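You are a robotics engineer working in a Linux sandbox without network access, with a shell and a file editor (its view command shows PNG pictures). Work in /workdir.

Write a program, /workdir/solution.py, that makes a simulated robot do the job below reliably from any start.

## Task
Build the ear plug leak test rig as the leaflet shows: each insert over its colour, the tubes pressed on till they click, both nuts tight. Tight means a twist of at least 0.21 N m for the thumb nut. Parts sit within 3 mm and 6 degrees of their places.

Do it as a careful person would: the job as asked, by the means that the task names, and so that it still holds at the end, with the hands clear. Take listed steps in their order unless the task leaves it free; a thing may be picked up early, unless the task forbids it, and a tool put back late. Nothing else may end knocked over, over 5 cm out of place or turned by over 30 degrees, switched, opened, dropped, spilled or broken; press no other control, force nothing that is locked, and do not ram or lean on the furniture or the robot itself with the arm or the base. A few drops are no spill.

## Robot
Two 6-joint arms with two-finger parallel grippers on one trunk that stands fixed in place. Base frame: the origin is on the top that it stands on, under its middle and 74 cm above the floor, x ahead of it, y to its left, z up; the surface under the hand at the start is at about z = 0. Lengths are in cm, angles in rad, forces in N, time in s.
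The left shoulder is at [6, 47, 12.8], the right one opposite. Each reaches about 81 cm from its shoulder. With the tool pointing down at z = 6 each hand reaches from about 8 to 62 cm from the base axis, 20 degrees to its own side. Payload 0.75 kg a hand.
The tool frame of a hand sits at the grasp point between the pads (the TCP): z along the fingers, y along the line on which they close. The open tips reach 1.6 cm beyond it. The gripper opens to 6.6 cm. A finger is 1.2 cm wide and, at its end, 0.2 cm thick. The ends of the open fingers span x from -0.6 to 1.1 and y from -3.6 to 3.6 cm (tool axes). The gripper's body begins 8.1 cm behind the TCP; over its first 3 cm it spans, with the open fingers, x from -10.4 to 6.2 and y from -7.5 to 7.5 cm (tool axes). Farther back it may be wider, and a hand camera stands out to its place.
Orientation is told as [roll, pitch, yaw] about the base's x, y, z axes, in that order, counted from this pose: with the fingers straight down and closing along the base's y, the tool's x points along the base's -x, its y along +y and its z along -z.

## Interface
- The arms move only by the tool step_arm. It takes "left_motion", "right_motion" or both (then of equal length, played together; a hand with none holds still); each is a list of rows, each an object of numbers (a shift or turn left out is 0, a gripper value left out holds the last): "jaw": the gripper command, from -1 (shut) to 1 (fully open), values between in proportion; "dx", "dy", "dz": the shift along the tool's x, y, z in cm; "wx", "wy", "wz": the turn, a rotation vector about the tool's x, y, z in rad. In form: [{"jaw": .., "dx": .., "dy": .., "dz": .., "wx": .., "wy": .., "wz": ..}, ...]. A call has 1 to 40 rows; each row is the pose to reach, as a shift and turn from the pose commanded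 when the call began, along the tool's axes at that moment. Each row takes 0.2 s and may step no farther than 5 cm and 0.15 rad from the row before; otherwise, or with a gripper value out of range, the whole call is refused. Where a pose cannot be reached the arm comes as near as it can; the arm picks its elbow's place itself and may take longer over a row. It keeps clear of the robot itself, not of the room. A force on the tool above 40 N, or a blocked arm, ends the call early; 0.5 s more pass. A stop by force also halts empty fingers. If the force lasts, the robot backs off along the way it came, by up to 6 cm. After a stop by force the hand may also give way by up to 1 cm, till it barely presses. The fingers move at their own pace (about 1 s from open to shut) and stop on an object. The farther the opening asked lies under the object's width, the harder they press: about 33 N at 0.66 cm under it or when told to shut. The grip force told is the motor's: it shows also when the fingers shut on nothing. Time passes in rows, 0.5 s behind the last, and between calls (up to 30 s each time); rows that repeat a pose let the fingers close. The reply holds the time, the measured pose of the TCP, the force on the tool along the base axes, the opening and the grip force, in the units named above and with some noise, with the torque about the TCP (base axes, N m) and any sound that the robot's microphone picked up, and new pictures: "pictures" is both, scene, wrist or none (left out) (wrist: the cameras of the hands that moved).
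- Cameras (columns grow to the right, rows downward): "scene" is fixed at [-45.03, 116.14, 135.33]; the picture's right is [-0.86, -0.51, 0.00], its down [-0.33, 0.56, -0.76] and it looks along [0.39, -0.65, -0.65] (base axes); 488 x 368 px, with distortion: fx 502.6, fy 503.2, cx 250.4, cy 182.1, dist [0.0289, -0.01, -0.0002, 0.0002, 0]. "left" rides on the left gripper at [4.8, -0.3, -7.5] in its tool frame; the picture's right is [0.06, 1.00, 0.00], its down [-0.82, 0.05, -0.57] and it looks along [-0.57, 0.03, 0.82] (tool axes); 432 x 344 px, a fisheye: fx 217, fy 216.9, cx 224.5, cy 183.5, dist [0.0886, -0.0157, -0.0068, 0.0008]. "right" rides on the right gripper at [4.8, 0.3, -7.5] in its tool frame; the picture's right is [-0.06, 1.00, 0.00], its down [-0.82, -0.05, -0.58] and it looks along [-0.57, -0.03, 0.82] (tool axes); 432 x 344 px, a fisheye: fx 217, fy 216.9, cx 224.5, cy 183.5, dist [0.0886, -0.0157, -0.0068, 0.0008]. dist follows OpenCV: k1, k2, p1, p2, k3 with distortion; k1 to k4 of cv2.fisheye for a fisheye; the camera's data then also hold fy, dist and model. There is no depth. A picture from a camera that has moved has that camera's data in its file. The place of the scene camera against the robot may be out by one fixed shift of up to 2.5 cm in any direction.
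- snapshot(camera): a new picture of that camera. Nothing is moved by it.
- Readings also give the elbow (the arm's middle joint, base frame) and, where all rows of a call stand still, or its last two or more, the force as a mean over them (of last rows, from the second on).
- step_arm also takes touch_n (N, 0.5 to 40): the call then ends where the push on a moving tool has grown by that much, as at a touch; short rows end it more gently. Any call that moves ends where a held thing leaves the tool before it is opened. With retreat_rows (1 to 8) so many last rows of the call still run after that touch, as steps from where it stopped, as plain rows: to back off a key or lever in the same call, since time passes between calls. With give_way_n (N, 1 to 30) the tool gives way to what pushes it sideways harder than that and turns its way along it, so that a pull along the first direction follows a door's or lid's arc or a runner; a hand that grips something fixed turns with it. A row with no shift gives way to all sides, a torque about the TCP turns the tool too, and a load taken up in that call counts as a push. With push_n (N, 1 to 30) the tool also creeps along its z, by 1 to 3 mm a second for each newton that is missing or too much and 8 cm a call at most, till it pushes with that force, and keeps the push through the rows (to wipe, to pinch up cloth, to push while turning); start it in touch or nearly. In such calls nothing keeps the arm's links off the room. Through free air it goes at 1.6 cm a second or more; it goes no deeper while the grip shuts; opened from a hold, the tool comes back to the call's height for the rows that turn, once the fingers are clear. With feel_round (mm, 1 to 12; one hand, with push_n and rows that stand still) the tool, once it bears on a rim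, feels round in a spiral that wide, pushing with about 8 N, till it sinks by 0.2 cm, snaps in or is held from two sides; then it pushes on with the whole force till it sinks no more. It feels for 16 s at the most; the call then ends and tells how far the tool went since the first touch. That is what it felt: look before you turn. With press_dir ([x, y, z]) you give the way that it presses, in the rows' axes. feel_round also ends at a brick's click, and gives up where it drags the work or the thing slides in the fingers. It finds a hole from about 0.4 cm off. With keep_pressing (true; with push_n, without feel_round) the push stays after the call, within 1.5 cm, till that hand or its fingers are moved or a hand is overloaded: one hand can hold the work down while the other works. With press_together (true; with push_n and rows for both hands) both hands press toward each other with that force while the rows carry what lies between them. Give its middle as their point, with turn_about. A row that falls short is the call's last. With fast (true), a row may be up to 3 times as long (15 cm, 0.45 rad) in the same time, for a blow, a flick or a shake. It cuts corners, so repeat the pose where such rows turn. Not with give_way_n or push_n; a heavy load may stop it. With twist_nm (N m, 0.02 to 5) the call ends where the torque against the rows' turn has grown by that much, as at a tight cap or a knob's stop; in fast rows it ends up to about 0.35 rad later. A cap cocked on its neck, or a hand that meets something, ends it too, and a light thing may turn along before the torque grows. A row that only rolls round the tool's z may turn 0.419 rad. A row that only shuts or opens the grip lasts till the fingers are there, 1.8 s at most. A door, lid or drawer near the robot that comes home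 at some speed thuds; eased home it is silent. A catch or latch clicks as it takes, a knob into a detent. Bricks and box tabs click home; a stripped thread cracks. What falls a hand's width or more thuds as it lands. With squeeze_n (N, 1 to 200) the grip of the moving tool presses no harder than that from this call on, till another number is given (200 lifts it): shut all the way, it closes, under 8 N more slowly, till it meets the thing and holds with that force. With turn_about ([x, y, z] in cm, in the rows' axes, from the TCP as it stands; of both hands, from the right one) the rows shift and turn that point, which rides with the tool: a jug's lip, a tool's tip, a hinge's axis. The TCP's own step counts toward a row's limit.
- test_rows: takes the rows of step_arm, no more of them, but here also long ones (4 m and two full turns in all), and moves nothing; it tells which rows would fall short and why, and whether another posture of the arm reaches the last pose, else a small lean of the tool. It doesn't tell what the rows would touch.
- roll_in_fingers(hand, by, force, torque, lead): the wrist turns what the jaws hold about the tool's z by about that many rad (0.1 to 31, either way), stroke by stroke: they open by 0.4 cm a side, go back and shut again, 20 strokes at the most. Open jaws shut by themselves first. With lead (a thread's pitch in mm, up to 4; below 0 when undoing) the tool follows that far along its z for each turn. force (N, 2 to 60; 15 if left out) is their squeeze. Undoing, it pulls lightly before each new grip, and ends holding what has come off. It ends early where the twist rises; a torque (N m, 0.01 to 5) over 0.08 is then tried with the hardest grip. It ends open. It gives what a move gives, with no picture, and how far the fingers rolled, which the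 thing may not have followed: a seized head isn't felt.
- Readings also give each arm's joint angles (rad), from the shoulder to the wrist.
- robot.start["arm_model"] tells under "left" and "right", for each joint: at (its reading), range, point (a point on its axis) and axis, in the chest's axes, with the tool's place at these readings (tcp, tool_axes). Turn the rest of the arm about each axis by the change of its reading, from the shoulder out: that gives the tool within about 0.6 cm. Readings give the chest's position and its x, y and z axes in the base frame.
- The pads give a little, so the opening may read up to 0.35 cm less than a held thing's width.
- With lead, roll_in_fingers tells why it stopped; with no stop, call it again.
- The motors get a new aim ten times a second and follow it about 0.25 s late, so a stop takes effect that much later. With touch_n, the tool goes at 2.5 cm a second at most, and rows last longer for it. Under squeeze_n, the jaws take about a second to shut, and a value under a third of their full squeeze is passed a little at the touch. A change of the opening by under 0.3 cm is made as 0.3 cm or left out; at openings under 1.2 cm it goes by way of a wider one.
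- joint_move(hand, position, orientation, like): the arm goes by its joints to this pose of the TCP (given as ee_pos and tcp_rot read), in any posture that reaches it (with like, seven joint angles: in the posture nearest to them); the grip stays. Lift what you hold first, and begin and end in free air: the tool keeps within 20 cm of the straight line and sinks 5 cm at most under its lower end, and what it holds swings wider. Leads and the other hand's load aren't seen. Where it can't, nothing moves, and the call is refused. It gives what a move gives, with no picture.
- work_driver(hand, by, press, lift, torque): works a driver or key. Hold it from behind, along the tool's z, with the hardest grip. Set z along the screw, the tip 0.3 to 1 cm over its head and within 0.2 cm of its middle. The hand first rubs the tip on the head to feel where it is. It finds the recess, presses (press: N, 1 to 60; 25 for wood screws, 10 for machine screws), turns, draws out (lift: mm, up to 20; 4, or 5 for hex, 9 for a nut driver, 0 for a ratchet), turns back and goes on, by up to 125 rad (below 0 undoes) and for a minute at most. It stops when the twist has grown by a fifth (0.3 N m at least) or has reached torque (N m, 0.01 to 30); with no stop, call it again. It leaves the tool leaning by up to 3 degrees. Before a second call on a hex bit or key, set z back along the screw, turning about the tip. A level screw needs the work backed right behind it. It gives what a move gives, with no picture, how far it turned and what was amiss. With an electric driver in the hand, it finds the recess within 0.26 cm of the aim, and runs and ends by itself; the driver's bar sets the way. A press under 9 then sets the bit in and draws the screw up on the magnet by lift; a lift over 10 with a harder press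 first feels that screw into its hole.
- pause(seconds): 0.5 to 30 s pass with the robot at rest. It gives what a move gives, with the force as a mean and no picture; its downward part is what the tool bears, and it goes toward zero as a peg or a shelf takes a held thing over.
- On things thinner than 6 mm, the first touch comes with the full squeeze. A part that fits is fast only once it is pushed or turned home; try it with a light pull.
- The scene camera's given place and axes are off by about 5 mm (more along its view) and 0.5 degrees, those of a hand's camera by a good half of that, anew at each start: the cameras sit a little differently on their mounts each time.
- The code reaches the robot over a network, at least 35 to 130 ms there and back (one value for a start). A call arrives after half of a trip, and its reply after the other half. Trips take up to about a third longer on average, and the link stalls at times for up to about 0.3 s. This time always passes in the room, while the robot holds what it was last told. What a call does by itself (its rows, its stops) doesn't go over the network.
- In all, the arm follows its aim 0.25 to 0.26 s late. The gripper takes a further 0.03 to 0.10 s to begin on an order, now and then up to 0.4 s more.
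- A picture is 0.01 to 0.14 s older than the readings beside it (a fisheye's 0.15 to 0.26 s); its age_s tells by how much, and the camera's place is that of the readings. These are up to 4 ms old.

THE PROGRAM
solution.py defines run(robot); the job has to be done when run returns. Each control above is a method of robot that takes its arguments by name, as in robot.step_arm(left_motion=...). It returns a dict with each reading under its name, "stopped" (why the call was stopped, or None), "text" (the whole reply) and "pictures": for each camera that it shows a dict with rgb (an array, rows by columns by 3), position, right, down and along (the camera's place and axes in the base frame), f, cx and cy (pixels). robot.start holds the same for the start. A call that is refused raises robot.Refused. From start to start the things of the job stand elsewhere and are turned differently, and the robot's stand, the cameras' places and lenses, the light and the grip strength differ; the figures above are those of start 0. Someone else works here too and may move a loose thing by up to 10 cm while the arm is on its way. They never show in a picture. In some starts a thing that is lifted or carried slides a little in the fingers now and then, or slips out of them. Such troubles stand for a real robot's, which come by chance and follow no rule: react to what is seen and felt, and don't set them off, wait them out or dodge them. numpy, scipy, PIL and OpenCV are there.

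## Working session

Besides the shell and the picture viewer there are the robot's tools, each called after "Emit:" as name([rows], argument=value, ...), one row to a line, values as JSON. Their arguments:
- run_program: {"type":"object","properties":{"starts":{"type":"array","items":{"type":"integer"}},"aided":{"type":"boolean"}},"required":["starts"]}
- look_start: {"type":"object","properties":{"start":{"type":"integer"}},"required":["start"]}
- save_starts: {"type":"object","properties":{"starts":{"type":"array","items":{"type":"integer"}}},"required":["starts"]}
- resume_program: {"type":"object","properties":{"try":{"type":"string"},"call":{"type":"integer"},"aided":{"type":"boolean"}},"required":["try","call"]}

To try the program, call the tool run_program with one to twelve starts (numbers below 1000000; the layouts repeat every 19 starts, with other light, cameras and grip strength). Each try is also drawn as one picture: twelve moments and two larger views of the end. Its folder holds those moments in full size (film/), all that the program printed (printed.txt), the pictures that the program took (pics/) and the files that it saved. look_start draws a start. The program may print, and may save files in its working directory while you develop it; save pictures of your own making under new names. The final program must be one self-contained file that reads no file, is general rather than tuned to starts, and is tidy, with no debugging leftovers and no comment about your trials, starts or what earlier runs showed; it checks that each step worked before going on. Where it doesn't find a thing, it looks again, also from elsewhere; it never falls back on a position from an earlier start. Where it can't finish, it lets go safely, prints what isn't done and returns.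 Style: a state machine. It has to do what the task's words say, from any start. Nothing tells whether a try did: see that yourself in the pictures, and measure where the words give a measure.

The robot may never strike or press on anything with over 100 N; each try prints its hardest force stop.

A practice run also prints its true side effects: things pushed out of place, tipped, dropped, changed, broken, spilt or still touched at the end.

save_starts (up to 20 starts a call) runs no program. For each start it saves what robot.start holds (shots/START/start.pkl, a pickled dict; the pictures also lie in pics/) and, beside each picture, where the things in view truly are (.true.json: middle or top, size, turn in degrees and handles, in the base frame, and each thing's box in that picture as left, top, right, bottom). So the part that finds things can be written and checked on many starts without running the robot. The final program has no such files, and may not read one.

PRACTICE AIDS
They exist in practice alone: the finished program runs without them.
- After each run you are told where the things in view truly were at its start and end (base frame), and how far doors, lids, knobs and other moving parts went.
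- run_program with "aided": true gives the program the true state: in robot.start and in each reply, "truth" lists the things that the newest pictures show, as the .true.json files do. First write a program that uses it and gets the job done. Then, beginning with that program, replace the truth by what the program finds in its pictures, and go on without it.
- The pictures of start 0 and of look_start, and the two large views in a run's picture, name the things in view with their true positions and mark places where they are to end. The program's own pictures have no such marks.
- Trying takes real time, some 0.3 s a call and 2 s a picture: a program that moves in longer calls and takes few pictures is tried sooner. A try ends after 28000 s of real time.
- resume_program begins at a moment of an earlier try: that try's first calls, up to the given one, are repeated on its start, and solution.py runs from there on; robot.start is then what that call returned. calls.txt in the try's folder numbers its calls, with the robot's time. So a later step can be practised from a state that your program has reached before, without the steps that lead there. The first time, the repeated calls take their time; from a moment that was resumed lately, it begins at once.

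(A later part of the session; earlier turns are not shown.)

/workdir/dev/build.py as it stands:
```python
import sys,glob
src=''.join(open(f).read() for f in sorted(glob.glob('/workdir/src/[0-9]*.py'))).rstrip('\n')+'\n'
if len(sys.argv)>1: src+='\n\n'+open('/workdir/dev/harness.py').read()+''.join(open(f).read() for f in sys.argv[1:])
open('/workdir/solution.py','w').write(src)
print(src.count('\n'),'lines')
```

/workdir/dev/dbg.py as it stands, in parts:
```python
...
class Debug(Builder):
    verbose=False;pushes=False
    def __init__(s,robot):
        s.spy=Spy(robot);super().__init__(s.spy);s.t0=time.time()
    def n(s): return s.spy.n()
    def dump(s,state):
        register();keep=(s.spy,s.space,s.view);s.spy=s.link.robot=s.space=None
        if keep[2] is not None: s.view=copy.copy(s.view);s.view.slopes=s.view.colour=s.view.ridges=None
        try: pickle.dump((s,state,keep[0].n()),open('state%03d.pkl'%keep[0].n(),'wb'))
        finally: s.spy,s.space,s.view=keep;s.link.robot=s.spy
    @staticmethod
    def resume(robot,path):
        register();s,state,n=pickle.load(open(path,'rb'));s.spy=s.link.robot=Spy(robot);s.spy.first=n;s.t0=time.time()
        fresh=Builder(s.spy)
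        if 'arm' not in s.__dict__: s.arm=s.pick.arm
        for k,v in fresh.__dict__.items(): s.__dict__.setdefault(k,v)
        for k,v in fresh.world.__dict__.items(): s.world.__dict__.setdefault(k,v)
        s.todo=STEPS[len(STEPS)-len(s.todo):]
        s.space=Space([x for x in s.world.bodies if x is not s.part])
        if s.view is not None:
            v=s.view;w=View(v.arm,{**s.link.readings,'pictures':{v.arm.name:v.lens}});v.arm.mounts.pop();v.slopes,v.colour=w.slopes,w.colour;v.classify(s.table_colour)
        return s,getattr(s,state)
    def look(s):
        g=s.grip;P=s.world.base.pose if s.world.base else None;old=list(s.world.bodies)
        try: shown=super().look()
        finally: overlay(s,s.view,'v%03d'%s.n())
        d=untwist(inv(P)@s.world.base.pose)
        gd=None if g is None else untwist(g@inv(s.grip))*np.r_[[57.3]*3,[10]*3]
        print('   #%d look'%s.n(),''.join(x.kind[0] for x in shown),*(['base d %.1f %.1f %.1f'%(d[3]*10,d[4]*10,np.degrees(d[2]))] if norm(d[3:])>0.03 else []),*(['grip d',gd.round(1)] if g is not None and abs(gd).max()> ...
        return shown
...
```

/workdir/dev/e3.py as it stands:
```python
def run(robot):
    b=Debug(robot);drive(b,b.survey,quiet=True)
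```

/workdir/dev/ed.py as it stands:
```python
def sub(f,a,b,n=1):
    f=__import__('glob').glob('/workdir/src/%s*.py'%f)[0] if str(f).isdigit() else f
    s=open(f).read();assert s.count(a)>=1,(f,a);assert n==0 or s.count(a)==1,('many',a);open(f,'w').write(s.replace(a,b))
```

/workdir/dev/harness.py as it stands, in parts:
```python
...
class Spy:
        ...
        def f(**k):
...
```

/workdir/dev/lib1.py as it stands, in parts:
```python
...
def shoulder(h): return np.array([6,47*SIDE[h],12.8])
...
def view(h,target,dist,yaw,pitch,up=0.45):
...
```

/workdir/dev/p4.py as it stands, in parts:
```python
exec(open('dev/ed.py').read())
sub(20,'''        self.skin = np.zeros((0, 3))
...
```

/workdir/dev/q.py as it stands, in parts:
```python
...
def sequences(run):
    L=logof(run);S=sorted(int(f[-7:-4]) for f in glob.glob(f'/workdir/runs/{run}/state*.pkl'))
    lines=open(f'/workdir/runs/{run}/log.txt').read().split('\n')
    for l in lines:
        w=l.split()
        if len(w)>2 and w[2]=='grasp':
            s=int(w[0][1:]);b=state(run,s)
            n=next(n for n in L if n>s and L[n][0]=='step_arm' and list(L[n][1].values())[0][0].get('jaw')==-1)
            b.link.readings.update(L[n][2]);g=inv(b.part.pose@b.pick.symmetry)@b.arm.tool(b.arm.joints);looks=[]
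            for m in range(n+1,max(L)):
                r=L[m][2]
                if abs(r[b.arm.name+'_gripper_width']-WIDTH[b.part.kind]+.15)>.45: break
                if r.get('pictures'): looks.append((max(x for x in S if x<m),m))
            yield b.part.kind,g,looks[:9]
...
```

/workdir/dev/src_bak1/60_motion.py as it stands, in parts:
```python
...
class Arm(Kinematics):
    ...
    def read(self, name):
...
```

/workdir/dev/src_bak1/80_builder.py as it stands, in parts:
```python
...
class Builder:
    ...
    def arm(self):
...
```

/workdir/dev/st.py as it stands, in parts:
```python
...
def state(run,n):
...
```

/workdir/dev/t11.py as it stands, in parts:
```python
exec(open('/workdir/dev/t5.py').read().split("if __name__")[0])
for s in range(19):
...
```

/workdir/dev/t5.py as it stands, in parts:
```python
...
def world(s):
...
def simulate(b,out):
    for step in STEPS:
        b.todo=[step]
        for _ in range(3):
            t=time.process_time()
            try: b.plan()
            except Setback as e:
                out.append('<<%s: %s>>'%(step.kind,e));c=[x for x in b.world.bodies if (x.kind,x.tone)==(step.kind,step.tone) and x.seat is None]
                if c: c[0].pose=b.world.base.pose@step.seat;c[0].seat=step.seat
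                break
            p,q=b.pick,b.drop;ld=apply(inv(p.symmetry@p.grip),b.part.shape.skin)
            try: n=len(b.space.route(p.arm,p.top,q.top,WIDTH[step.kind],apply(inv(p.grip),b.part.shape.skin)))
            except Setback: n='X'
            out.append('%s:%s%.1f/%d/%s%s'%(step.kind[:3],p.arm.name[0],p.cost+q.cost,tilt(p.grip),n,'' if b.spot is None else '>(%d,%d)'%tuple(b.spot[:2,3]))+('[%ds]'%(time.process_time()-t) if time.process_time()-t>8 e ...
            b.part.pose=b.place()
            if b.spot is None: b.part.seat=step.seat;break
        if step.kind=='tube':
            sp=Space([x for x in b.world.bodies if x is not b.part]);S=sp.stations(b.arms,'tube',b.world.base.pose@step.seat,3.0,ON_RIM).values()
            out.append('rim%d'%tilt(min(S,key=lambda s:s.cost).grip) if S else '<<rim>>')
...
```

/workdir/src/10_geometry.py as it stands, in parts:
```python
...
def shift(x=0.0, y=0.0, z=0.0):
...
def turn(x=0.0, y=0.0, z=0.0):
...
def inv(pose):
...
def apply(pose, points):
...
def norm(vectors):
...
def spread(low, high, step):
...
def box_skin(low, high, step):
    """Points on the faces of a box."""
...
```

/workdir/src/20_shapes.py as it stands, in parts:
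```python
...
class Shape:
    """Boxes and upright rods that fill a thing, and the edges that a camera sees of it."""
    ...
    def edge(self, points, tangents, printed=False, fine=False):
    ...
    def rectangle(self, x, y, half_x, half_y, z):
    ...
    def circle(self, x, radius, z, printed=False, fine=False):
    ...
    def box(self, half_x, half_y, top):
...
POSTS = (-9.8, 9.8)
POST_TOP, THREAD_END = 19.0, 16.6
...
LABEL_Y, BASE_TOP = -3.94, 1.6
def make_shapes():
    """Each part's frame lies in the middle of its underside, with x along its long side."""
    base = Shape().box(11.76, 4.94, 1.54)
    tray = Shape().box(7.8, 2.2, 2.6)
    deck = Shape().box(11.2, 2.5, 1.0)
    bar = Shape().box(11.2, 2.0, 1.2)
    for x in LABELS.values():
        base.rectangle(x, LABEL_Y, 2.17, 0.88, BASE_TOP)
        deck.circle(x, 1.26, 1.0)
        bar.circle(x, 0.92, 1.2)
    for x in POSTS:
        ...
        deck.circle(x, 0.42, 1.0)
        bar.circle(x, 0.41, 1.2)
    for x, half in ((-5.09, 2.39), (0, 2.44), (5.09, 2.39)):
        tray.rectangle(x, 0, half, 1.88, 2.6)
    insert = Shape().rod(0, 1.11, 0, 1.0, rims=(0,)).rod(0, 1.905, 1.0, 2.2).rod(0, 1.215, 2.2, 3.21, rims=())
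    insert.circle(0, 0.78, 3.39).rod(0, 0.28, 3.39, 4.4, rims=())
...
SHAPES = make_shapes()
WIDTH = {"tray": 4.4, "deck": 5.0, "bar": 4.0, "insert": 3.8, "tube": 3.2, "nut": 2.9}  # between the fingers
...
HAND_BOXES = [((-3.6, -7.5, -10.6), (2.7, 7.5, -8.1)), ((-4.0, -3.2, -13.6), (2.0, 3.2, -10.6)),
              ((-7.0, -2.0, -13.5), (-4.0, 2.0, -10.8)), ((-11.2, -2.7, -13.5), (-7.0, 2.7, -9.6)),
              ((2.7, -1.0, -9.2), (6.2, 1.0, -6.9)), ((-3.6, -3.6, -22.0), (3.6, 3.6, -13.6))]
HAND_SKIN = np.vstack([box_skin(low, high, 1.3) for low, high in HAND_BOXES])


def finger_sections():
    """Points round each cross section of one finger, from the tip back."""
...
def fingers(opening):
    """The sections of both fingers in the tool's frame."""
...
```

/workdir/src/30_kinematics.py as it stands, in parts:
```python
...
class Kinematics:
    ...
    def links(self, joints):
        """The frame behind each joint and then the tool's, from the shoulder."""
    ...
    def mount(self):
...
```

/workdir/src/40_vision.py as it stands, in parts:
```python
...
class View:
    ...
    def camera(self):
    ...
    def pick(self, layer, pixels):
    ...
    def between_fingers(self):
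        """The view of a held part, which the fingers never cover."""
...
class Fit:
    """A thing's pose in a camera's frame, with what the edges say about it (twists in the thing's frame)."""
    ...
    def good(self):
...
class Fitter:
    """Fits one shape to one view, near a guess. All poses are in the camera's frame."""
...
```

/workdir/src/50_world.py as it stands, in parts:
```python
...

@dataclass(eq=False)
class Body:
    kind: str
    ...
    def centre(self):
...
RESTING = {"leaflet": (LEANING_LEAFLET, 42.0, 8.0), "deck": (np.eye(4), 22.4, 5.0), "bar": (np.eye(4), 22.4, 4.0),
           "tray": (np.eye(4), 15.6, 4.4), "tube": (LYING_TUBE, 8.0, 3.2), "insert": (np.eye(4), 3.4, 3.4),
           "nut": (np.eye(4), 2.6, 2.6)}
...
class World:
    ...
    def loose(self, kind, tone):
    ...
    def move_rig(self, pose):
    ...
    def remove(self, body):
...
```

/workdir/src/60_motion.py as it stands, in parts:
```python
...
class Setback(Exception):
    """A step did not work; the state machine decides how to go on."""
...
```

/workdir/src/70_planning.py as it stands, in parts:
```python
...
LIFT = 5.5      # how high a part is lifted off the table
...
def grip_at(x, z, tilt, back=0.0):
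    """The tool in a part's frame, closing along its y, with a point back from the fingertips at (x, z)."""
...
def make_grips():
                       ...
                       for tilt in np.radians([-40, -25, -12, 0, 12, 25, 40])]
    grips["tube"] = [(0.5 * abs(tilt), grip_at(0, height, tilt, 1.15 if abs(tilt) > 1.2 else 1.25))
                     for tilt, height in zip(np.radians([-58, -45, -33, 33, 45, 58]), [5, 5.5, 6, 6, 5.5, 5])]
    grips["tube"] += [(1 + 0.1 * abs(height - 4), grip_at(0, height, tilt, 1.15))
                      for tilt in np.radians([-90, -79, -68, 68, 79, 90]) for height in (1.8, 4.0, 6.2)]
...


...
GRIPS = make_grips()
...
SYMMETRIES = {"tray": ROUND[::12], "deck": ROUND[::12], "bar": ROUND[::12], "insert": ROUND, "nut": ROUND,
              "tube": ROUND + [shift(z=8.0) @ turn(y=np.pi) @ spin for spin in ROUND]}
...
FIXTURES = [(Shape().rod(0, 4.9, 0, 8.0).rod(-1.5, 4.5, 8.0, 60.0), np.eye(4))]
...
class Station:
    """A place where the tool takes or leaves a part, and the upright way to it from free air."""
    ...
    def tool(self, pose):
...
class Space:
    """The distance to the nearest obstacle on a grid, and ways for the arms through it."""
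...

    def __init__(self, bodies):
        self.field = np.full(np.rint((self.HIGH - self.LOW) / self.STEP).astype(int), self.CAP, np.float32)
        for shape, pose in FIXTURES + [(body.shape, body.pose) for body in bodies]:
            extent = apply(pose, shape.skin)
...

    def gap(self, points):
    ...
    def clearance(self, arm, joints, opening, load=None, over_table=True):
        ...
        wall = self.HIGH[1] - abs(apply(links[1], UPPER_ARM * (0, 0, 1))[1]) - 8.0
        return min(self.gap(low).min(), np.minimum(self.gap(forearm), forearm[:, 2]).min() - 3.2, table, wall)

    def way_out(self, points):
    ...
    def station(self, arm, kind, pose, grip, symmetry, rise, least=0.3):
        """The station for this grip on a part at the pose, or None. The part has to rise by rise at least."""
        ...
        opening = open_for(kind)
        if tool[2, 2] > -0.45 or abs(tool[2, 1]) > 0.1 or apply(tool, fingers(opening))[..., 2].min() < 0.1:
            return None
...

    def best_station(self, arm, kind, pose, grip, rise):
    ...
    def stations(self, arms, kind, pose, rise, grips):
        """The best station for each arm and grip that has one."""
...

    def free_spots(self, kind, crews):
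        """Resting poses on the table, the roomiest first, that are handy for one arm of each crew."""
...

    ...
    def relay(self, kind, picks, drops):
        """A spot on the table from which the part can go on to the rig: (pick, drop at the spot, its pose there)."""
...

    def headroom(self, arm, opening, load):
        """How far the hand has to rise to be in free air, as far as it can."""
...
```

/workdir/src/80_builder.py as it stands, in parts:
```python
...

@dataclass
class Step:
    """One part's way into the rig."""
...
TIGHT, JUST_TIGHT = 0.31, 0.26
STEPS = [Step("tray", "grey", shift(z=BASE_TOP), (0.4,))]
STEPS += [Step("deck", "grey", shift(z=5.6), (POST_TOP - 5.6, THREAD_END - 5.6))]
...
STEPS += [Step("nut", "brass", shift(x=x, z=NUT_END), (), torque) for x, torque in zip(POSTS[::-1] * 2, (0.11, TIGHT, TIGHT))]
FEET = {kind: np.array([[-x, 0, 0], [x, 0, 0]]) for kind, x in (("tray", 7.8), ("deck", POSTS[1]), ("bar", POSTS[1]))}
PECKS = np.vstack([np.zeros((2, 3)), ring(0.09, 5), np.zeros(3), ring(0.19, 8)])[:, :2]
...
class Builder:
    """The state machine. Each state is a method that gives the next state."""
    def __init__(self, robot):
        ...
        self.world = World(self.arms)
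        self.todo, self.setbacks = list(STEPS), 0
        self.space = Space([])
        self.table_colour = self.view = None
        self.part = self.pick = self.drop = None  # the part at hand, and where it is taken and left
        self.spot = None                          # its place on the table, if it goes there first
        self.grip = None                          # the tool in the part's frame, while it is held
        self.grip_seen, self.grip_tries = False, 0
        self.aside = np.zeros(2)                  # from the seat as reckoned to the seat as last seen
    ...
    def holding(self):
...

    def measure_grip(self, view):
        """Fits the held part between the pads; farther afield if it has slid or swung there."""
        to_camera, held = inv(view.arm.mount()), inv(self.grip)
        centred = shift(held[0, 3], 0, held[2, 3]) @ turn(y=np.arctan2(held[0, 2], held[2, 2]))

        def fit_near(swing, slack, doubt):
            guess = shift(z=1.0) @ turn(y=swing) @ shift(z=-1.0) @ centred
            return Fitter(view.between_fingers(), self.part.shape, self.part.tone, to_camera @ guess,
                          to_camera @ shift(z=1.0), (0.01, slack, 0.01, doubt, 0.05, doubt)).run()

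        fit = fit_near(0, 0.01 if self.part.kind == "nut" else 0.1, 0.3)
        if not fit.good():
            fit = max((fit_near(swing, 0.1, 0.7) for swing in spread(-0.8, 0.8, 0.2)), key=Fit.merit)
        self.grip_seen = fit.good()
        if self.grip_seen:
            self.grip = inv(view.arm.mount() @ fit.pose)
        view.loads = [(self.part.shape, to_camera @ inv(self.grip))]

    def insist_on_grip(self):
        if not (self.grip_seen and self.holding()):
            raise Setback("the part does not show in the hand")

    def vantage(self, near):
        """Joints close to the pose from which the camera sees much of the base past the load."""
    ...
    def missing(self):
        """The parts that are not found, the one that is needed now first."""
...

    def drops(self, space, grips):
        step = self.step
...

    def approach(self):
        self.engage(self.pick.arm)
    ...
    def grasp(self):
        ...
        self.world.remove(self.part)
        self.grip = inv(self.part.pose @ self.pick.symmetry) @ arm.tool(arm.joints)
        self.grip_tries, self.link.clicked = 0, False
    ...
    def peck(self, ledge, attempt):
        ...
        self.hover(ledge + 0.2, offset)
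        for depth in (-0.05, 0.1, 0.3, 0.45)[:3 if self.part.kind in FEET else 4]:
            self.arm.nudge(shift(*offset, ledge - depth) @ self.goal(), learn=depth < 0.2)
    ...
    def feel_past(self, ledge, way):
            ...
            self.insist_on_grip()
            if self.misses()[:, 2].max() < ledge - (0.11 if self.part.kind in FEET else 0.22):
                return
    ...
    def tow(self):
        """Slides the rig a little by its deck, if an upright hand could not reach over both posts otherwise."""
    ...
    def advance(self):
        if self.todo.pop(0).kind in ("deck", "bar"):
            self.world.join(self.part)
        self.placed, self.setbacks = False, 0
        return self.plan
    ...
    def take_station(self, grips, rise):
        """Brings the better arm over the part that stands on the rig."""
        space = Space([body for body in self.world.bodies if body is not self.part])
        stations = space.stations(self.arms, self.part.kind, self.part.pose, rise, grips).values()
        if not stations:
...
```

```bash
cd /workdir && python - <<'E'
exec(open('dev/ed.py').read())
# tray model
sub(20,"    tray = Shape().box(7.8, 2.2, 2.6)\n","    tray = Shape().box(7.8, 2.17, 2.6).rectangle(0, 0, 7.56, 1.93, 2.6)\n")
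sub(20,"""    for x, half in ((-5.09, 2.39), (0, 2.44), (5.09, 2.39)):
        tray.rectangle(x, 0, half, 1.88, 2.6)
""","""    tray.boxes[0][1][2] = 2.45  # its dividers end below the rim
    for x in (-2.71, -2.43, 2.43, 2.71):
        tray.edge(np.outer(spread(-1.6, 1.6, 0.6), [0, 1, 0]) + [x, 0, 2.45], [0, 1, 0])
""")
# exact clearance of the posts
sub(20,"(-7.0, 2.7, -9.6))","(-7.0, 2.7, -9.3))")
sub(20,"""HAND_SKIN = np.vstack([box_skin(low, high, 1.3) for low, high in HAND_BOXES])
""","""HAND_SKIN = np.vstack([box_skin(low, high, 1.3) for low, high in HAND_BOXES])
HAND_MIDDLES, HAND_HALVES = np.mean(HAND_BOXES, axis=1), np.ptp(HAND_BOXES, axis=1) / 2
POST_CORES = np.array([(x, 0, z) for x in POSTS for z in np.arange(POST_TOP - 0.2, 8, -0.7)])
""")
sub(70,"""    def __init__(self, bodies):
        self.field""","""    def __init__(self, bodies):
        self.posts = [apply(body.pose, POST_CORES) for body in bodies if body.kind == "base"]  # too thin for the grid
        self.field""")
sub(70,"""        return min(self.gap(low).min(), np.minimum(self.gap(forearm), forearm[:, 2]).min() - 3.2, table, wall)
""","""        posts = [norm(np.maximum(abs(apply(inv(links[-1]), cores)[:, None] - HAND_MIDDLES) - HAND_HALVES, 0)).min() - 0.45
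                 for cores in self.posts]
        return min(self.gap(low).min(), np.minimum(self.gap(forearm), forearm[:, 2]).min() - 3.2, table, wall, *posts)
""")
sub(70,"fingers(opening))[..., 2].min() < 0.1:","fingers(opening))[..., 2].min() < -0.2:")
sub(70,"""    grips["tube"] = [(0.5 * abs(tilt), grip_at(0, height, tilt, 1.15 if abs(tilt) > 1.2 else 1.25))
                     for tilt, height in zip(np.radians([-58, -45, -33, 33, 45, 58]), [5, 5.5, 6, 6, 5.5, 5])]
""","""    grips["tube"] = [(cost, grip_at(0, height, np.radians(tilt), 1.25)) for cost, tilt, height in
                     ((0.5, -58, 5), (0.4, -45, 5.5), (0.3, -33, 6), (2.5, 33, 6), (1.3, 45, 5.5), (0.9, 58, 5))]
""")
s=open('src/80_builder.py').read()
a=s.index("    def measure_grip");b=s.index("    def insist_on_grip")
s=s[:a]+'''    def measure_grip(self, view):
        """Fits the held part as it was pinched, or farther afield where that shows clearly better: it may slide."""
        to_camera, held = inv(view.arm.mount()), inv(self.pinch)
        centred = shift(held[0, 3], 0, held[2, 3]) @ turn(y=np.arctan2(held[0, 2], held[2, 2]))
        blockers = [(body.shape, inv(view.camera()) @ body.pose) for body in self.world.bodies]

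        def fit_near(swing, slack, doubt):
            guess = shift(z=1.0) @ turn(y=swing) @ shift(z=-1.0) @ centred
            return Fitter(view.between_fingers(), self.part.shape, self.part.tone, to_camera @ guess,
                          to_camera @ shift(z=1.0), (0.01, slack, 0.01, doubt, 0.05, doubt), blockers).run()

        fit = fit_near(0, 0.01 if self.part.kind == "nut" else 0.02, 0.05)
        for enough, swings, doubt in ((0.85, [0], 0.3), (0.6, spread(-0.8, 0.8, 0.2), 0.7)):
            if fit.matched < enough or fit.weakest < 0.35:
                other = max((fit_near(swing, 0.1, doubt) for swing in swings), key=Fit.merit)
                if other.good() and other.matched > fit.matched + 0.1:
                    fit, self.pinch = other, inv(view.arm.mount() @ other.pose)
        self.grip_seen = fit.matched > 0.45 and fit.weakest > 0.3
        if self.grip_seen:
            self.grip = inv(view.arm.mount() @ fit.pose)
        view.loads = [(self.part.shape, to_camera @ inv(self.grip))]

'''+s[b:]
s=s.replace("""        self.grip = None                          # the tool in the part's frame, while it is held
""","""        self.grip = self.pinch = None             # the tool in the held part's frame: last seen, and as taken
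""")
s=s.replace("self.grip = inv(self.part.pose @ self.pick.symmetry) @ arm.tool(arm.joints)","self.grip = self.pinch = inv(self.part.pose @ self.pick.symmetry) @ arm.tool(arm.joints)")
open('src/80_builder.py','w').write(s)
E
grep -n "SETBACK\|tow\|fit the nut" runs/045_start20/log.txt | head -24 | cut -c1-150
cat > dev/q4.py <<'E'
exec(open('/workdir/dev/st.py').read())
def topdown(b,name='dev/m.png',k=8):
    o=np.full((130*k,90*k,3),255,np.uint8);P=lambda p:(int((70-p[0])*k),int((p[1]+65)*k))[::-1]
    o=np.full((90*k,130*k,3),255,np.uint8);P=lambda p:(int((65-p[1])*k),int((70-p[0])*k))
    for sh,pose in FIXTURES+[(x.shape,x.pose) for x in b.world.bodies]:
        for p in apply(pose,sh.skin): cv2.circle(o,P(p),1,(int(p[2]*10)%256,0,200),-1)
    cv2.imwrite(name,o)
if __name__=='__main__':
    run=sys.argv[1];n=max(int(f[-7:-4]) for f in glob.glob(f'/workdir/runs/{run}/state*.pkl'));b=state(run,n);topdown(b)
E
python dev/q4.py 045_start20
```

```text
44:#155 t396/326 tow fit the deck at x = 0.0
176:#439 t1021/885 plan fit the nut at x = -9.8
178:#439 t1021/888 approach fit the nut at x = -9.8
180:#443 t1040/899 grasp fit the nut at x = -9.8
182:#451 t1060/912 carry fit the nut at x = -9.8
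185:#455 t1071/924 seat fit the nut at x = -9.8
189:#487 t1104/973 release fit the nut at x = -9.8
191:#490 t1110/978 plan fit the nut at x = -9.8
192:#490 t1110/978 check fit the nut at x = -9.8
193:#490 t1110/979 run_down fit the nut at x = -9.8
201:0.05 #545 t1223/1097 advance fit the nut at x = -9.8
202:#545 t1223/1097 plan fit the nut at x = 9.8
203:SETBACK Setback (fit the nut at x = 9.8): no grip reaches the part
204:#545 t1223/1098 recover fit the nut at x = 9.8
206:#547 t1227/1101 plan fit the nut at x = 9.8
207:SETBACK Setback (fit the nut at x = 9.8): no grip reaches the part
208:#547 t1227/1102 recover fit the nut at x = 9.8
210:#549 t1232/1105 plan fit the nut at x = 9.8
211:SETBACK Setback (fit the nut at x = 9.8): no grip reaches the part
212:#549 t1232/1105 recover fit the nut at x = 9.8
214:#551 t1236/1109 plan fit the nut at x = 9.8
215:SETBACK Setback (fit the nut at x = 9.8): no grip reaches the part
216:#551 t1236/1110 recover fit the nut at x = 9.8
218:#553 t1241/1112 plan fit the nut at x = 9.8
```

View /workdir/dev/m.png

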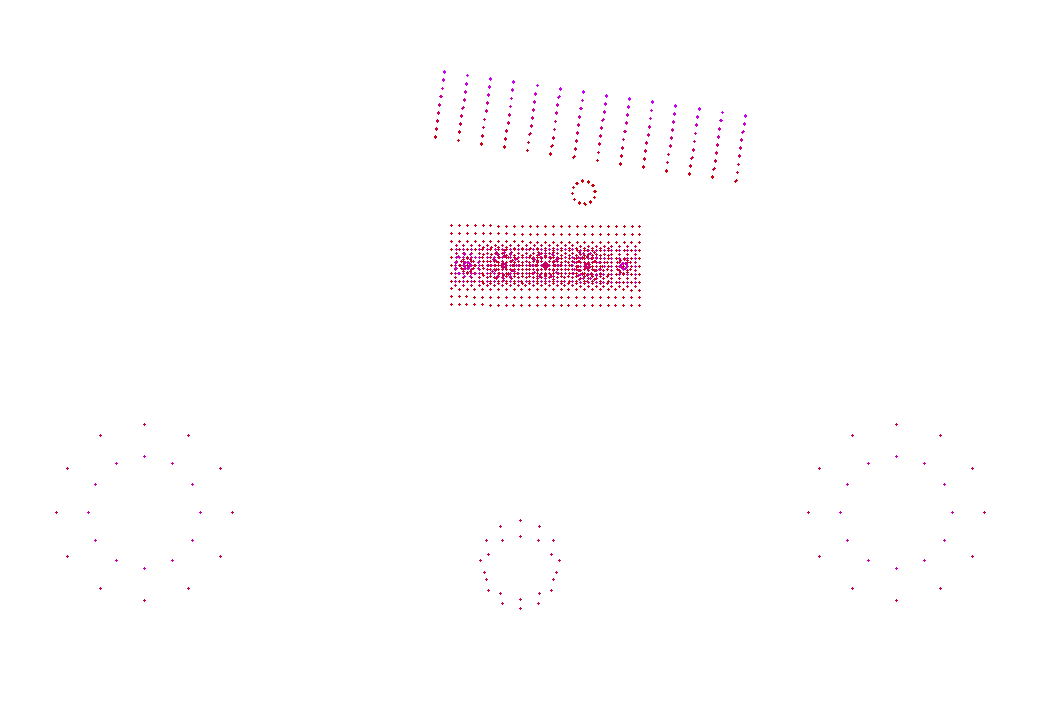

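```bash
cd /workdir && python - <<'E'
exec(open('dev/ed.py').read())
s=open('src/80_builder.py').read()
a=s.index("    def drops(self");b=s.index("    def approach")
s=s[:a]+'''    def step_for(self, part):
        return next(step for step in self.todo if (step.kind, step.tone) == (part.kind, part.tone))

    def space_without(self, part, steps=()):
        """The room round a part, once these steps are done."""
        to_come = [Body(step.kind, step.tone, self.world.base.pose @ step.seat) for step in steps]
        return Space([body for body in self.world.bodies if body is not part] + to_come)

    def picks(self, space, part):
        return space.stations(self.arms, part.kind, part.pose, LIFT, GRIPS[part.kind])

    def drops(self, space, step, grips=None):
        place = self.world.base.pose @ step.seat
        return space.stations(self.arms, step.kind, place, step.ledges[0] + 1.0, grips or GRIPS[step.kind])

    def plan(self):
        """Decides what is to be done next for the step at hand."""
        if not self.todo:
            return self.finish
        if self.step.torque:
            return self.tighten
        if self.placed:
            return self.check
        if self.grip is not None:
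            return self.reroute
        if self.missing() and (self.setbacks < 2 or not self.world.loose(self.step.kind, self.step.tone)):
            return self.search
        return self.look_ahead if self.step.kind in ("deck", "tube", "bar") and self.setbacks < 2 else self.choose

    def look_ahead(self):
        """Moves a part that is needed later to a free spot, if the growing rig would put it out of reach."""
        for part in self.world.bodies:
            if part.kind in WIDTH and part.seat is None and norm((part.centre - self.world.base.centre)[:2]) < 25:
                step = self.step_for(part)
                later = self.space_without(part, self.todo[:self.todo.index(step)])
                if step is not self.step and not later.reaches(self.arms, part):
                    self.part, self.space = part, self.space_without(part)
                    if picks := self.picks(self.space, part):
                        self.pick, self.drop, self.spot = later.relay(part.kind, picks, self.drops(later, step))
                        return self.approach
        return self.choose

    def choose(self):
        """Chooses a part, an arm and a grip; and a spot on the way, if no one grip serves both ends."""
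        plans = []
        for part in self.world.loose(self.step.kind, self.step.tone):
            space = self.space_without(part)
            picks, drops = self.picks(space, part), self.drops(space, self.step)
            plans.append((space.direct(picks, drops), part, space, picks, drops))
        (_, self.pick, self.drop), self.part, self.space, picks, drops = min(plans, key=lambda plan: (plan[0][0], not plan[3]))
        self.spot = None
        if self.pick is None:
            self.pick, self.drop, self.spot = self.space.relay(self.step.kind, picks, drops)
        return self.approach

    def reroute(self):
        """Finds a way on for the part as it now sits in the hand: to the rig, or to the table for a fresh grip."""
        self.space, self.spot, step = Space(self.world.bodies), None, self.step_for(self.part)
        self.grip_tries += 1
        key = self.arm, id(self.grip)
        self.drop = self.drops(self.space, step, [(0, self.grip)]).get(key)
        if self.drop is None or step is not self.step or not (self.grip_seen and self.holding()) or self.grip_tries > 3:
            held = {key: Station(self.arm, self.grip, np.eye(4), 0, self.arm.joints, 0)}
            _, self.drop, self.spot = self.space.relay(step.kind, held, self.drops(self.space, step))
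        return self.carry

'''+s[b:]
s=s.replace('''@dataclass
class Step:''','''@dataclass(eq=False)
class Step:''')
s=s.replace("        space = Space([body for body in self.world.bodies if body is not self.part])\n        stations = space.stations(","        stations = self.space_without(self.part).stations(")
s=s.replace('Step("tray", "grey", shift(z=BASE_TOP), (0.4,))','Step("tray", "grey", shift(z=BASE_TOP), (0.6,))')
s=s.replace("[:3 if self.part.kind in FEET else 4]","[:3 if self.part.kind in PLATES else 4]").replace("(0.11 if self.part.kind in FEET else 0.22)","(0.11 if self.part.kind in PLATES else 0.22)")
s=s.replace('.kind in ("deck", "bar"):\n            self.world.join','.kind in PLATES:\n            self.world.join')
s=s.replace('FEET = {kind','PLATES = ("deck", "bar")\nFEET = {kind')
open('src/80_builder.py','w').write(s)
sub(70,'''    @staticmethod
    def direct(''','''    def reaches(self, arms, part):
        """Whether some grip takes the part with room to spare."""
        return any(self.station(arm, part.kind, part.pose, grip, symmetry, LIFT, least=0.6)
                   for _, grip in GRIPS[part.kind] for arm in arms for symmetry in SYMMETRIES[part.kind])

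    @staticmethod
    def direct(''')
s=open('dev/t5.py').read()
s=s.replace("""    for step in STEPS:
        b.todo=[step]
        for _ in range(3):""","""    for i,step in enumerate(STEPS):
        if step.torque: break
        b.todo=STEPS[i:];b.world.unfound=[]
        for _ in range(5):""").replace("try: b.plan()\n","try:\n                st=b.plan\n                while st!=b.approach: st=st()\n").replace("(step.kind[:3],p.arm","(b.part.kind[:3],p.arm").replace("WIDTH[step.kind]","WIDTH[b.part.kind]")
s=s.replace("            b.part.pose=b.place()\n","            b.part.pose=b.place()\n").replace("        if step.kind=='tube':","        if step.kind=='deck':\n            b.arm=q.arm;b.grip=q.grip;b.world.bodies.remove(b.part);b.move_to=lambda *a,**k:out.append('TOW');b.tow();b.grip=None;b.world.bodies.append(b.part);b.world.move_rig(b.world.base.pose)\n        if step.kind=='tube':")
open('dev/t5.py','w').write(s)
E
cat dev/load.py; (python dev/t5.py 0 1 2 3 4 5 6 7 8 9 > /tmp/a.txt 2>&1 & python dev/t5.py 10 11 12 13 14 15 16 17 18 > /tmp/b.txt 2>&1; wait); cat /tmp/a.txt /tmp/b.txt
```

```text
import pickle,glob,json,sys,time,os
os.environ.setdefault('OMP_NUM_THREADS','1')
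import numpy as np
np.set_printoptions(precision=3,suppress=True,linewidth=190)
for _f in sorted(glob.glob('/workdir/src/[0-9]*.py')): exec(compile(open(_f).read(),_f,'exec'))
def truth(s):
    seen={}
    for c in ['scene','left','right']:
        for t in json.load(open(f'/workdir/shots/{s%19}/pics/000_{c}.true.json'))['things']: seen[(t['name'],tuple(t['centre']))]=t
    return list(seen.values())
def tile(ims,out,cols=4):
    ims=list(ims)
    while len(ims)%cols: ims.append(np.zeros_like(ims[0]))
    cv2.imwrite(out,np.vstack([np.hstack(ims[i:i+cols]) for i in range(0,len(ims),cols)]))
PAL=np.array([[60,100,140],[200,200,200],[255,0,0],[0,200,0],[0,80,255],[0,255,255],[255,255,0]],np.uint8)
0 24s tra:l2.2/-14/2 dec:l3.7/-14/2 ins:r4.4/-40/1 ins:r3.5/0/3 ins:l4.0/-25/2 tub:r2.0/-58/2 rim0 tub:l4.1/57/2 rim-8 tub:r2.3/68/2>(22,-32) tub:r2.4/-58/3 rim0 bar:r1.9/-14/2 nut:l1.4/0/2 nut:r3.2/-34/2
1 34s tra:r2.4/-14/1 nut:r1.3/0/2>(18,-8) dec:l1.4/-7/3>(8,-12) dec:r2.4/-14/2 TOW ins:l3.5/0/2 ins:r3.4/-12/2 ins:l3.9/-25/2 tub:r1.9/-58/2 rim-8 tub:r3.5/-58/2 rim-8 tub:r2.7/-58/2 rim0 bar:r2.0/-14/2 nut:l1.4/0/2 nut:r3.2/-34/2
2 30s tra:l2.4/-14/2 dec:l2.4/-20/2 ins:r3.7/0/2 ins:r3.3/-12/2 ins:l3.8/-25/2 tub:r1.9/-58/2 rim0 tub:r6.1/57/2 rim0 tub:l4.6/68/3>(17,13) tub:r2.5/-58/3 rim0 bar:r1.6/0/2 nut:l1.6/0/2 nut:l3.6/-34/2
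3 37s tra:l2.3/-14/3 dec:l3.0/-20/2 ins:r3.7/0/1 ins:r3.4/0/2 ins:r3.7/0/1 tub:r2.0/-58/2 rim0 tub:r3.7/57/2 rim0 tub:l1.9/79/1>(15,13) tub:r3.0/-58/3 rim0 bar:r1.6/0/2 nut:l1.4/0/2 nut:l1.7/17/2>(14,-2) nut:r1.5/0/3
4 26s tra:l2.3/-14/1 dec:l2.4/-14/2 ins:r4.3/24/2 ins:r3.3/-12/2 ins:r3.7/0/1 tub:r2.0/-58/2 rim0 tub:r3.1/-58/2 rim0 tub:l1.8/-79/3>(17,17) tub:r3.0/-58/3 rim0 bar:r2.3/29/2 nut:l1.4/0/2 nut:l3.6/34/3
5 42s tra:l2.8/-14/1 dec:l1.6/29/1>(22,30) dec:l2.6/-14/2 ins:r3.5/0/2 ins:r3.7/-12/2 ins:l3.6/0/2 tub:r2.1/-58/2 rim0 tub:r2.3/68/2>(23,-31) tub:r3.0/-58/2 rim0 <<tube: there is no spot to pass the part on>> rim0 bar:r1.8/-7/2 nut:r3.1/17/2 nut:l1.5/0/2
6 37s tra:r2.3/-14/3 dec:l1.1/0/2>(16,-2) dec:r2.5/-14/2 ins:r3.9/-25/1 ins:r3.9/-12/1 ins:r5.0/-40/2 tub:l2.2/-58/2 rim0 tub:r4.7/57/4 rim0 tub:r2.6/-79/3>(21,-31) tub:r2.3/-58/2 rim0 bar:r1.7/0/2 nut:r3.0/-17/2 nut:l3.4/-34/2
7 31s tra:l2.4/-14/2 dec:l2.6/-14/1 ins:r3.8/-25/2 ins:r3.4/-12/1 ins:l3.7/-25/2 tub:r2.1/-58/2 rim0 tub:r2.9/-58/2 rim0 tub:l2.0/-90/3>(17,13) tub:r2.5/-58/3 rim0 bar:r1.7/0/2 nut:l1.4/0/2 nut:r3.1/17/2
8 29s tra:r2.9/-14/1 dec:l1.3/0/1>(18,8) dec:r2.4/-14/2 TOW ins:r3.9/0/2 ins:r3.3/-12/2 ins:l3.8/-25/2 tub:r3.0/57/2 rim-8 tub:r2.9/-58/2 rim0 tub:r4.3/-58/2 rim0 bar:r1.5/0/2 nut:l1.8/0/2 nut:r1.4/0/2
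9 31s tra:r2.3/-14/2 dec:l2.5/-20/2 ins:r3.8/0/1 ins:r3.4/-12/2 ins:l3.9/-25/2 tub:r2.4/-58/3 rim0 tub:r3.5/-58/2 rim0 tub:r2.1/68/2>(22,-32) tub:r2.4/-58/3 rim0 bar:r1.6/0/2 nut:l1.4/0/2 nut:l4.3/34/3
10 28s tra:r2.3/-14/2 dec:l2.5/-14/2 ins:r4.0/-25/3 ins:r3.7/-12/2 ins:r4.3/11/2 tub:r2.0/-58/3 rim0 tub:r3.8/57/2 rim0 tub:r2.0/79/2>(16,-20) tub:r2.5/-58/3 rim0 bar:r1.7/-7/2 nut:l1.4/0/2 nut:l3.4/-34/2
11 25s tra:r2.4/-14/1 dec:l2.4/-14/2 ins:r4.0/-25/2 ins:r3.3/-12/2 ins:l3.9/-25/2 tub:r2.1/-58/2 rim0 tub:r2.9/-58/2 rim0 tub:l8.8/32/2 rim0 bar:r1.7/-7/2 nut:l2.1/0/2 nut:l3.5/34/3
12 24s tra:r2.2/-14/2 dec:r2.5/-20/2 ins:r3.9/-25/2 ins:r5.0/39/2 ins:l3.8/0/2 tub:r1.9/-58/2 rim0 tub:r3.1/-58/2 rim0 tub:r3.2/-58/3 rim0 bar:r2.0/-14/2 nut:l2.2/0/2 nut:l3.4/-34/2
13 33s tra:r2.3/-14/2 dec:l1.5/29/1>(20,22) dec:l2.7/-20/2 ins:r3.9/-25/2 ins:r3.5/-12/1 ins:r3.5/0/2 tub:r2.1/-58/2 rim0 tub:r3.5/57/2 rim0 tub:r3.1/-58/2 rim0 bar:r1.6/-7/2 nut:l1.4/0/2 nut:l3.6/-34/2
14 27s tra:l2.2/-14/2 dec:l2.4/-14/2 ins:r4.3/11/2 ins:r3.4/-12/2 ins:l3.7/0/1 tub:r2.0/-58/2 rim-8 tub:r3.3/-58/2 rim-8 tub:r2.4/79/2>(20,-30) tub:l3.4/44/2 rim0 bar:r2.3/-30/2 nut:r1.6/0/2 nut:l1.4/0/2
15 28s tra:r3.3/-14/1 dec:l3.2/-20/2 ins:r3.8/-25/2 ins:r3.4/-12/2 ins:l3.6/-25/2 tub:r2.0/-58/2 rim-8 tub:r3.7/-58/2 rim0 tub:r2.3/68/2>(21,-27) tub:r2.3/-58/2 rim0 bar:r1.7/-7/2 nut:l1.4/0/2 nut:r3.6/34/3
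16 24s tra:l2.4/-14/2 dec:l3.1/-20/3 ins:r3.8/-25/2 ins:r4.9/39/3 ins:l4.0/-25/2 tub:r2.0/-58/2 rim0 tub:r3.0/-58/3 rim-8 tub:r1.6/-90/1>(19,-21) tub:r2.6/-58/2 rim0 bar:r1.8/-7/2 nut:l1.5/0/2 nut:r3.4/-34/1
17 33s tra:r2.3/-14/2 dec:l1.6/19/2>(32,28) dec:l2.4/-14/2 ins:r4.0/-25/1 ins:r3.4/-12/2 ins:r3.5/0/2 tub:r2.4/-58/2 rim0 tub:r4.4/44/2 rim0 tub:l1.7/79/3>(15,4) tub:r3.0/-58/3 rim0 bar:r1.7/0/2 nut:l1.4/0/2 nut:l3.5/-34/2
18 36s tra:r1.5/29/2>(14,-18) tra:r2.4/-14/1 dec:l1.2/0/1>(16,14) dec:r3.1/-20/2 TOW ins:r3.8/0/2 ins:r3.4/-12/1 ins:l3.7/-25/1 tub:r2.0/-58/3 rim-8 tub:r3.5/-58/3 rim0 tub:r1.7/79/2>(18,-24) tub:r2.3/-58/2 rim0 bar:r1.5/0/2 nut:l1.4/0/2 nut:r1.5/0/2
```

```bash
cd /workdir && cat > dev/q5.py <<'E'
exec(open('/workdir/dev/t5.py').read().split("if __name__")[0])
_r=Space.relay
def relay(s,kind,picks,drops):
    try: return _r(s,kind,picks,drops)
    except Setback:
        for nm,S in(('picks',picks),('drops',drops)): print(nm,[(x.arm.name[0],int(tilt(x.grip)),round(apply(x.grip,np.array([0,0,1.]))[2],1),round(x.cost,1)) for x in sorted(S.values(),key=lambda x:x.cost)])
        print([(x.kind,x.centre[:2].round()) for x in b.world.bodies if x.seat is None]);raise
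Space.relay=relay
b=Builder(R);b.world.bodies=world(5);b.world.base=b.world.bodies[0];out=[];simulate(b,out)
E
python dev/q5.py
```

```text
picks [('r', 79, np.float64(3.8), np.float64(1.1)), ('r', -90, np.float64(2.0), np.float64(1.3)), ('r', 89, np.float64(6.1), np.float64(1.3)), ('r', 68, np.float64(1.5), np.float64(1.4)), ('r', 68, np.float64(3.7), np.float64(2.3)), ('r', -90, np.float64(4.2), np.float64(2.4)), ('r', 89, np.float64(3.8), np.float64(2.4)), ('r', -79, np.float64(4.1), np.float64(2.5)), ('r', -79, np.float64(1.9), np.float64(2.5)), ('r', 79, np.float64(1.6), np.float64(2.5)), ('r', 89, np.float64(1.6), np.float64(2.8)), ('r', -90, np.float64(6.4), np.float64(2.8)), ('r', 79, np.float64(6.0), np.float64(2.8)), ('r', -68, np.float64(1.8), np.float64(3.7))]
drops [('l', -33, np.float64(5.6), np.float64(1.1)), ('l', -45, np.float64(5.2), np.float64(1.3)), ('r', -33, np.float64(5.6), np.float64(1.5)), ('l', -58, np.float64(4.8), np.float64(1.5)), ('l', 44, np.float64(5.0), np.float64(1.9)), ('l', 32, np.float64(5.5), np.float64(2.2)), ('r', 32, np.float64(5.5), np.float64(4.5))]
[('base', array([28., -1.])), ('bar', array([ 11., -19.])), ('tube', array([ 39., -10.])), ('nut', array([ 8., -6.])), ('nut', array([23., 18.])), ('leaflet', array([51., -8.]))]
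```

```bash
cd /workdir && python - <<'E'
exec(open('dev/ed.py').read())
s=open('src/70_planning.py').read()
a=s.index("    def free_spots");b=s.index("    def headroom")
s=s[:a]+'''    def free_spots(self, kind, arms):
        """Resting poses on the table that are handy for these arms, the roomiest first."""
        rest, length, width = RESTING[kind]
        yaws, spots = np.arange(1 if length == width else 8) * np.pi / 8, []
        for x, y, yaw in itertools.product(range(8, 46, 2), range(-30, 31, 2), yaws):
            pose = shift(x, y) @ turn(z=yaw) @ rest
            room = self.gap(apply(pose, SHAPES[kind].skin[::3])).min()
            strain = sum(max(norm(arm.shoulder[:2] - (x, y)) - 42, 0) for arm in arms)
            if room > 1.2:
                spots.append((12 / min(room, 6) + 0.2 * strain + 0.02 * abs(x - 20), pose))
        return [pose for _, pose in sorted(spots, key=lambda spot: spot[0])[:150]]

    def put_aside(self, arm, kind, grip):
        """Any spot on the table for the part in the hand: (its pose there, the station)."""
        for pose in self.free_spots(kind, [arm]):
            station = self.best_station(arm, kind, pose, grip, LIFT)
            if station:
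                return pose, station
        raise Setback("there is no spot to set the part down")

    def relay(self, kind, picks, drops):
        """A spot on the table from which the part can go on to the rig: (pick, drop at the spot, its pose there)."""
        if not picks or not drops:
            raise Setback("no grip reaches the part" if drops else "no grip reaches its place")

        def leg(stations, arm, pose):
            """The cheapest of the arm's stations, together with one at the spot: (cost, that station, this one)."""
            own = sorted((station for station in stations.values() if station.arm is arm), key=lambda station: station.cost)
            return min(((station.cost + other.cost, station, other) for station in own[:4]
                        if (other := self.best_station(arm, kind, pose, station.grip, LIFT))),
                       key=lambda option: option[0], default=None)

        options = []
        for giver, taker in itertools.product(*[dict.fromkeys(arm for arm, _ in stations) for stations in (picks, drops)]):
            served = 0
            for pose in self.free_spots(kind, [giver, taker]):
                if served < 6 and (first := leg(picks, giver, pose)):
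                    second = leg(drops, taker, pose)
                    options.append((first[0] + (second[0] if second else 100), first[1], first[2], pose))
                    served += second is not None
        if not options:
            raise Setback("there is no spot to pass the part on")
        return min(options, key=lambda option: option[0])[1:]

'''+s[b:]
open('src/70_planning.py','w').write(s)
E
(python dev/t5.py 0 1 2 3 5 6  > /tmp/a.txt 2>&1 & python dev/t5.py 7 11 14 16 17 18 > /tmp/b.txt 2>&1; wait); cat /tmp/a.txt /tmp/b.txt | sed -E 's/ (ins|rim|bar)[^ ]*//g'
```

```text
0 23s tra:l2.2/-14/2 dec:l3.7/-14/2 tub:r2.0/-58/2 tub:l4.1/57/2 tub:r2.3/68/2>(22,-32) tub:r2.4/-58/3 nut:l1.4/0/2 nut:r3.2/-34/2
1 34s tra:r2.4/-14/1 nut:r1.3/0/2>(16,-6)[9s] dec:l1.1/0/2>(10,16) dec:r2.5/-20/2 TOW tub:r1.9/-58/2 tub:r3.5/-58/2 tub:r2.7/-58/2 nut:l1.4/0/2 nut:r1.4/0/2
2 28s tra:l2.4/-14/2 dec:l2.4/-20/2 tub:r1.9/-58/2 tub:r6.1/57/2 tub:l4.5/68/4>(10,-7) tub:r2.3/-58/2 nut:l1.6/0/2 nut:l3.6/-34/2
3 34s tra:l2.3/-14/3 dec:l3.0/-20/2 tub:r2.0/-58/2 tub:r3.7/57/2 tub:r1.8/79/1>(14,-22) tub:r2.3/-58/2 nut:l1.4/0/2 nut:l1.8/17/2>(14,-4) nut:r1.5/0/2
5 45s tra:l2.8/-14/1 dec:l1.5/29/3>(16,4) dec:r2.3/-14/2 tub:r2.1/-58/2 tub:r2.2/79/2>(13,2) tub:l2.9/-58/2 tub:r1.8/79/4>(13,2) tub:l2.3/-58/2 nut:r3.1/17/2 nut:l1.5/0/2
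6 32s tra:r2.3/-14/3 dec:l1.1/0/2>(14,-6) dec:r2.5/-14/2 tub:l2.2/-58/2 tub:r4.7/57/4 tub:r1.7/-90/2>(12,-5) tub:r2.4/-58/2 nut:r3.0/-17/2 nut:l3.4/-34/2
7 27s tra:l2.4/-14/2 dec:l2.6/-14/1 tub:r2.1/-58/2 tub:r2.9/-58/2 tub:l1.9/-90/3>(16,-10) tub:r2.4/-58/2 nut:l1.4/0/2 nut:r3.1/17/2
11 24s tra:r2.4/-14/1 dec:l2.4/-14/2 tub:r2.1/-58/2 tub:r2.9/-58/2 tub:l8.8/32/2 nut:l2.1/0/2 nut:l3.5/34/3
14 26s tra:l2.2/-14/2 dec:l2.4/-14/2 tub:r2.0/-58/2 tub:r3.3/-58/2 tub:r1.7/68/3>(13,0) tub:l2.4/-58/2 nut:r1.6/0/2 nut:l1.4/0/2
16 23s tra:l2.4/-14/2 dec:l3.1/-20/3 tub:r2.0/-58/2 tub:r3.0/-58/3 tub:r1.6/-90/1>(19,-21) tub:r2.6/-58/2 nut:l1.5/0/2 nut:r3.4/-34/1
17 30s tra:r2.3/-14/2 dec:l1.6/19/2>(32,28) dec:l2.4/-14/2 tub:r2.4/-58/2 tub:r4.4/44/2 tub:l1.7/79/3>(14,-6) tub:r2.5/-58/2 nut:l1.4/0/2 nut:l3.5/-34/2
18 37s tra:r1.6/29/3>(14,-22) tra:r2.5/-14/2 dec:l1.2/0/2>(22,8) dec:r2.4/-14/3 TOW tub:r2.0/-58/3 tub:r3.5/-58/3 tub:r1.8/79/3>(19,-25) tub:r2.4/-58/2 nut:l1.4/0/2 nut:r1.5/0/2
```

```bash
cd /workdir && python - <<'E'
exec(open('dev/ed.py').read())
sub(80,"""            picks, drops = self.picks(space, part), self.drops(space, self.step)
""","""            picks, drops = self.picks(space, part), self.drops(space, self.step)
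            for key in picks:
                picks[key].cost += 2 * self.chosen.count(key) * (self.setbacks > 1)
""")
sub(80,"""            self.pick, self.drop, self.spot = self.space.relay(self.step.kind, picks, drops)
        return self.approach
""","""            self.pick, self.drop, self.spot = self.space.relay(self.step.kind, picks, drops)
        self.chosen.append((self.pick.arm, id(self.pick.grip)))
        return self.approach
""")
sub(80,"""        self.todo, self.setbacks = list(STEPS), 0
""","""        self.todo, self.setbacks = list(STEPS), 0
        self.chosen = []                          # the arms and grips that this step has tried
""")
sub(80,"self.placed, self.setbacks = False, 0","self.placed, self.setbacks, self.chosen = False, 0, []")
E
rm -rf runs/0[1-3]*_start19 runs/04[0-3]_start19; du -sh runs; python dev/build.py dev/dbg.py dev/e3.py
```

```text
2.6G	runs
2040 lines
```

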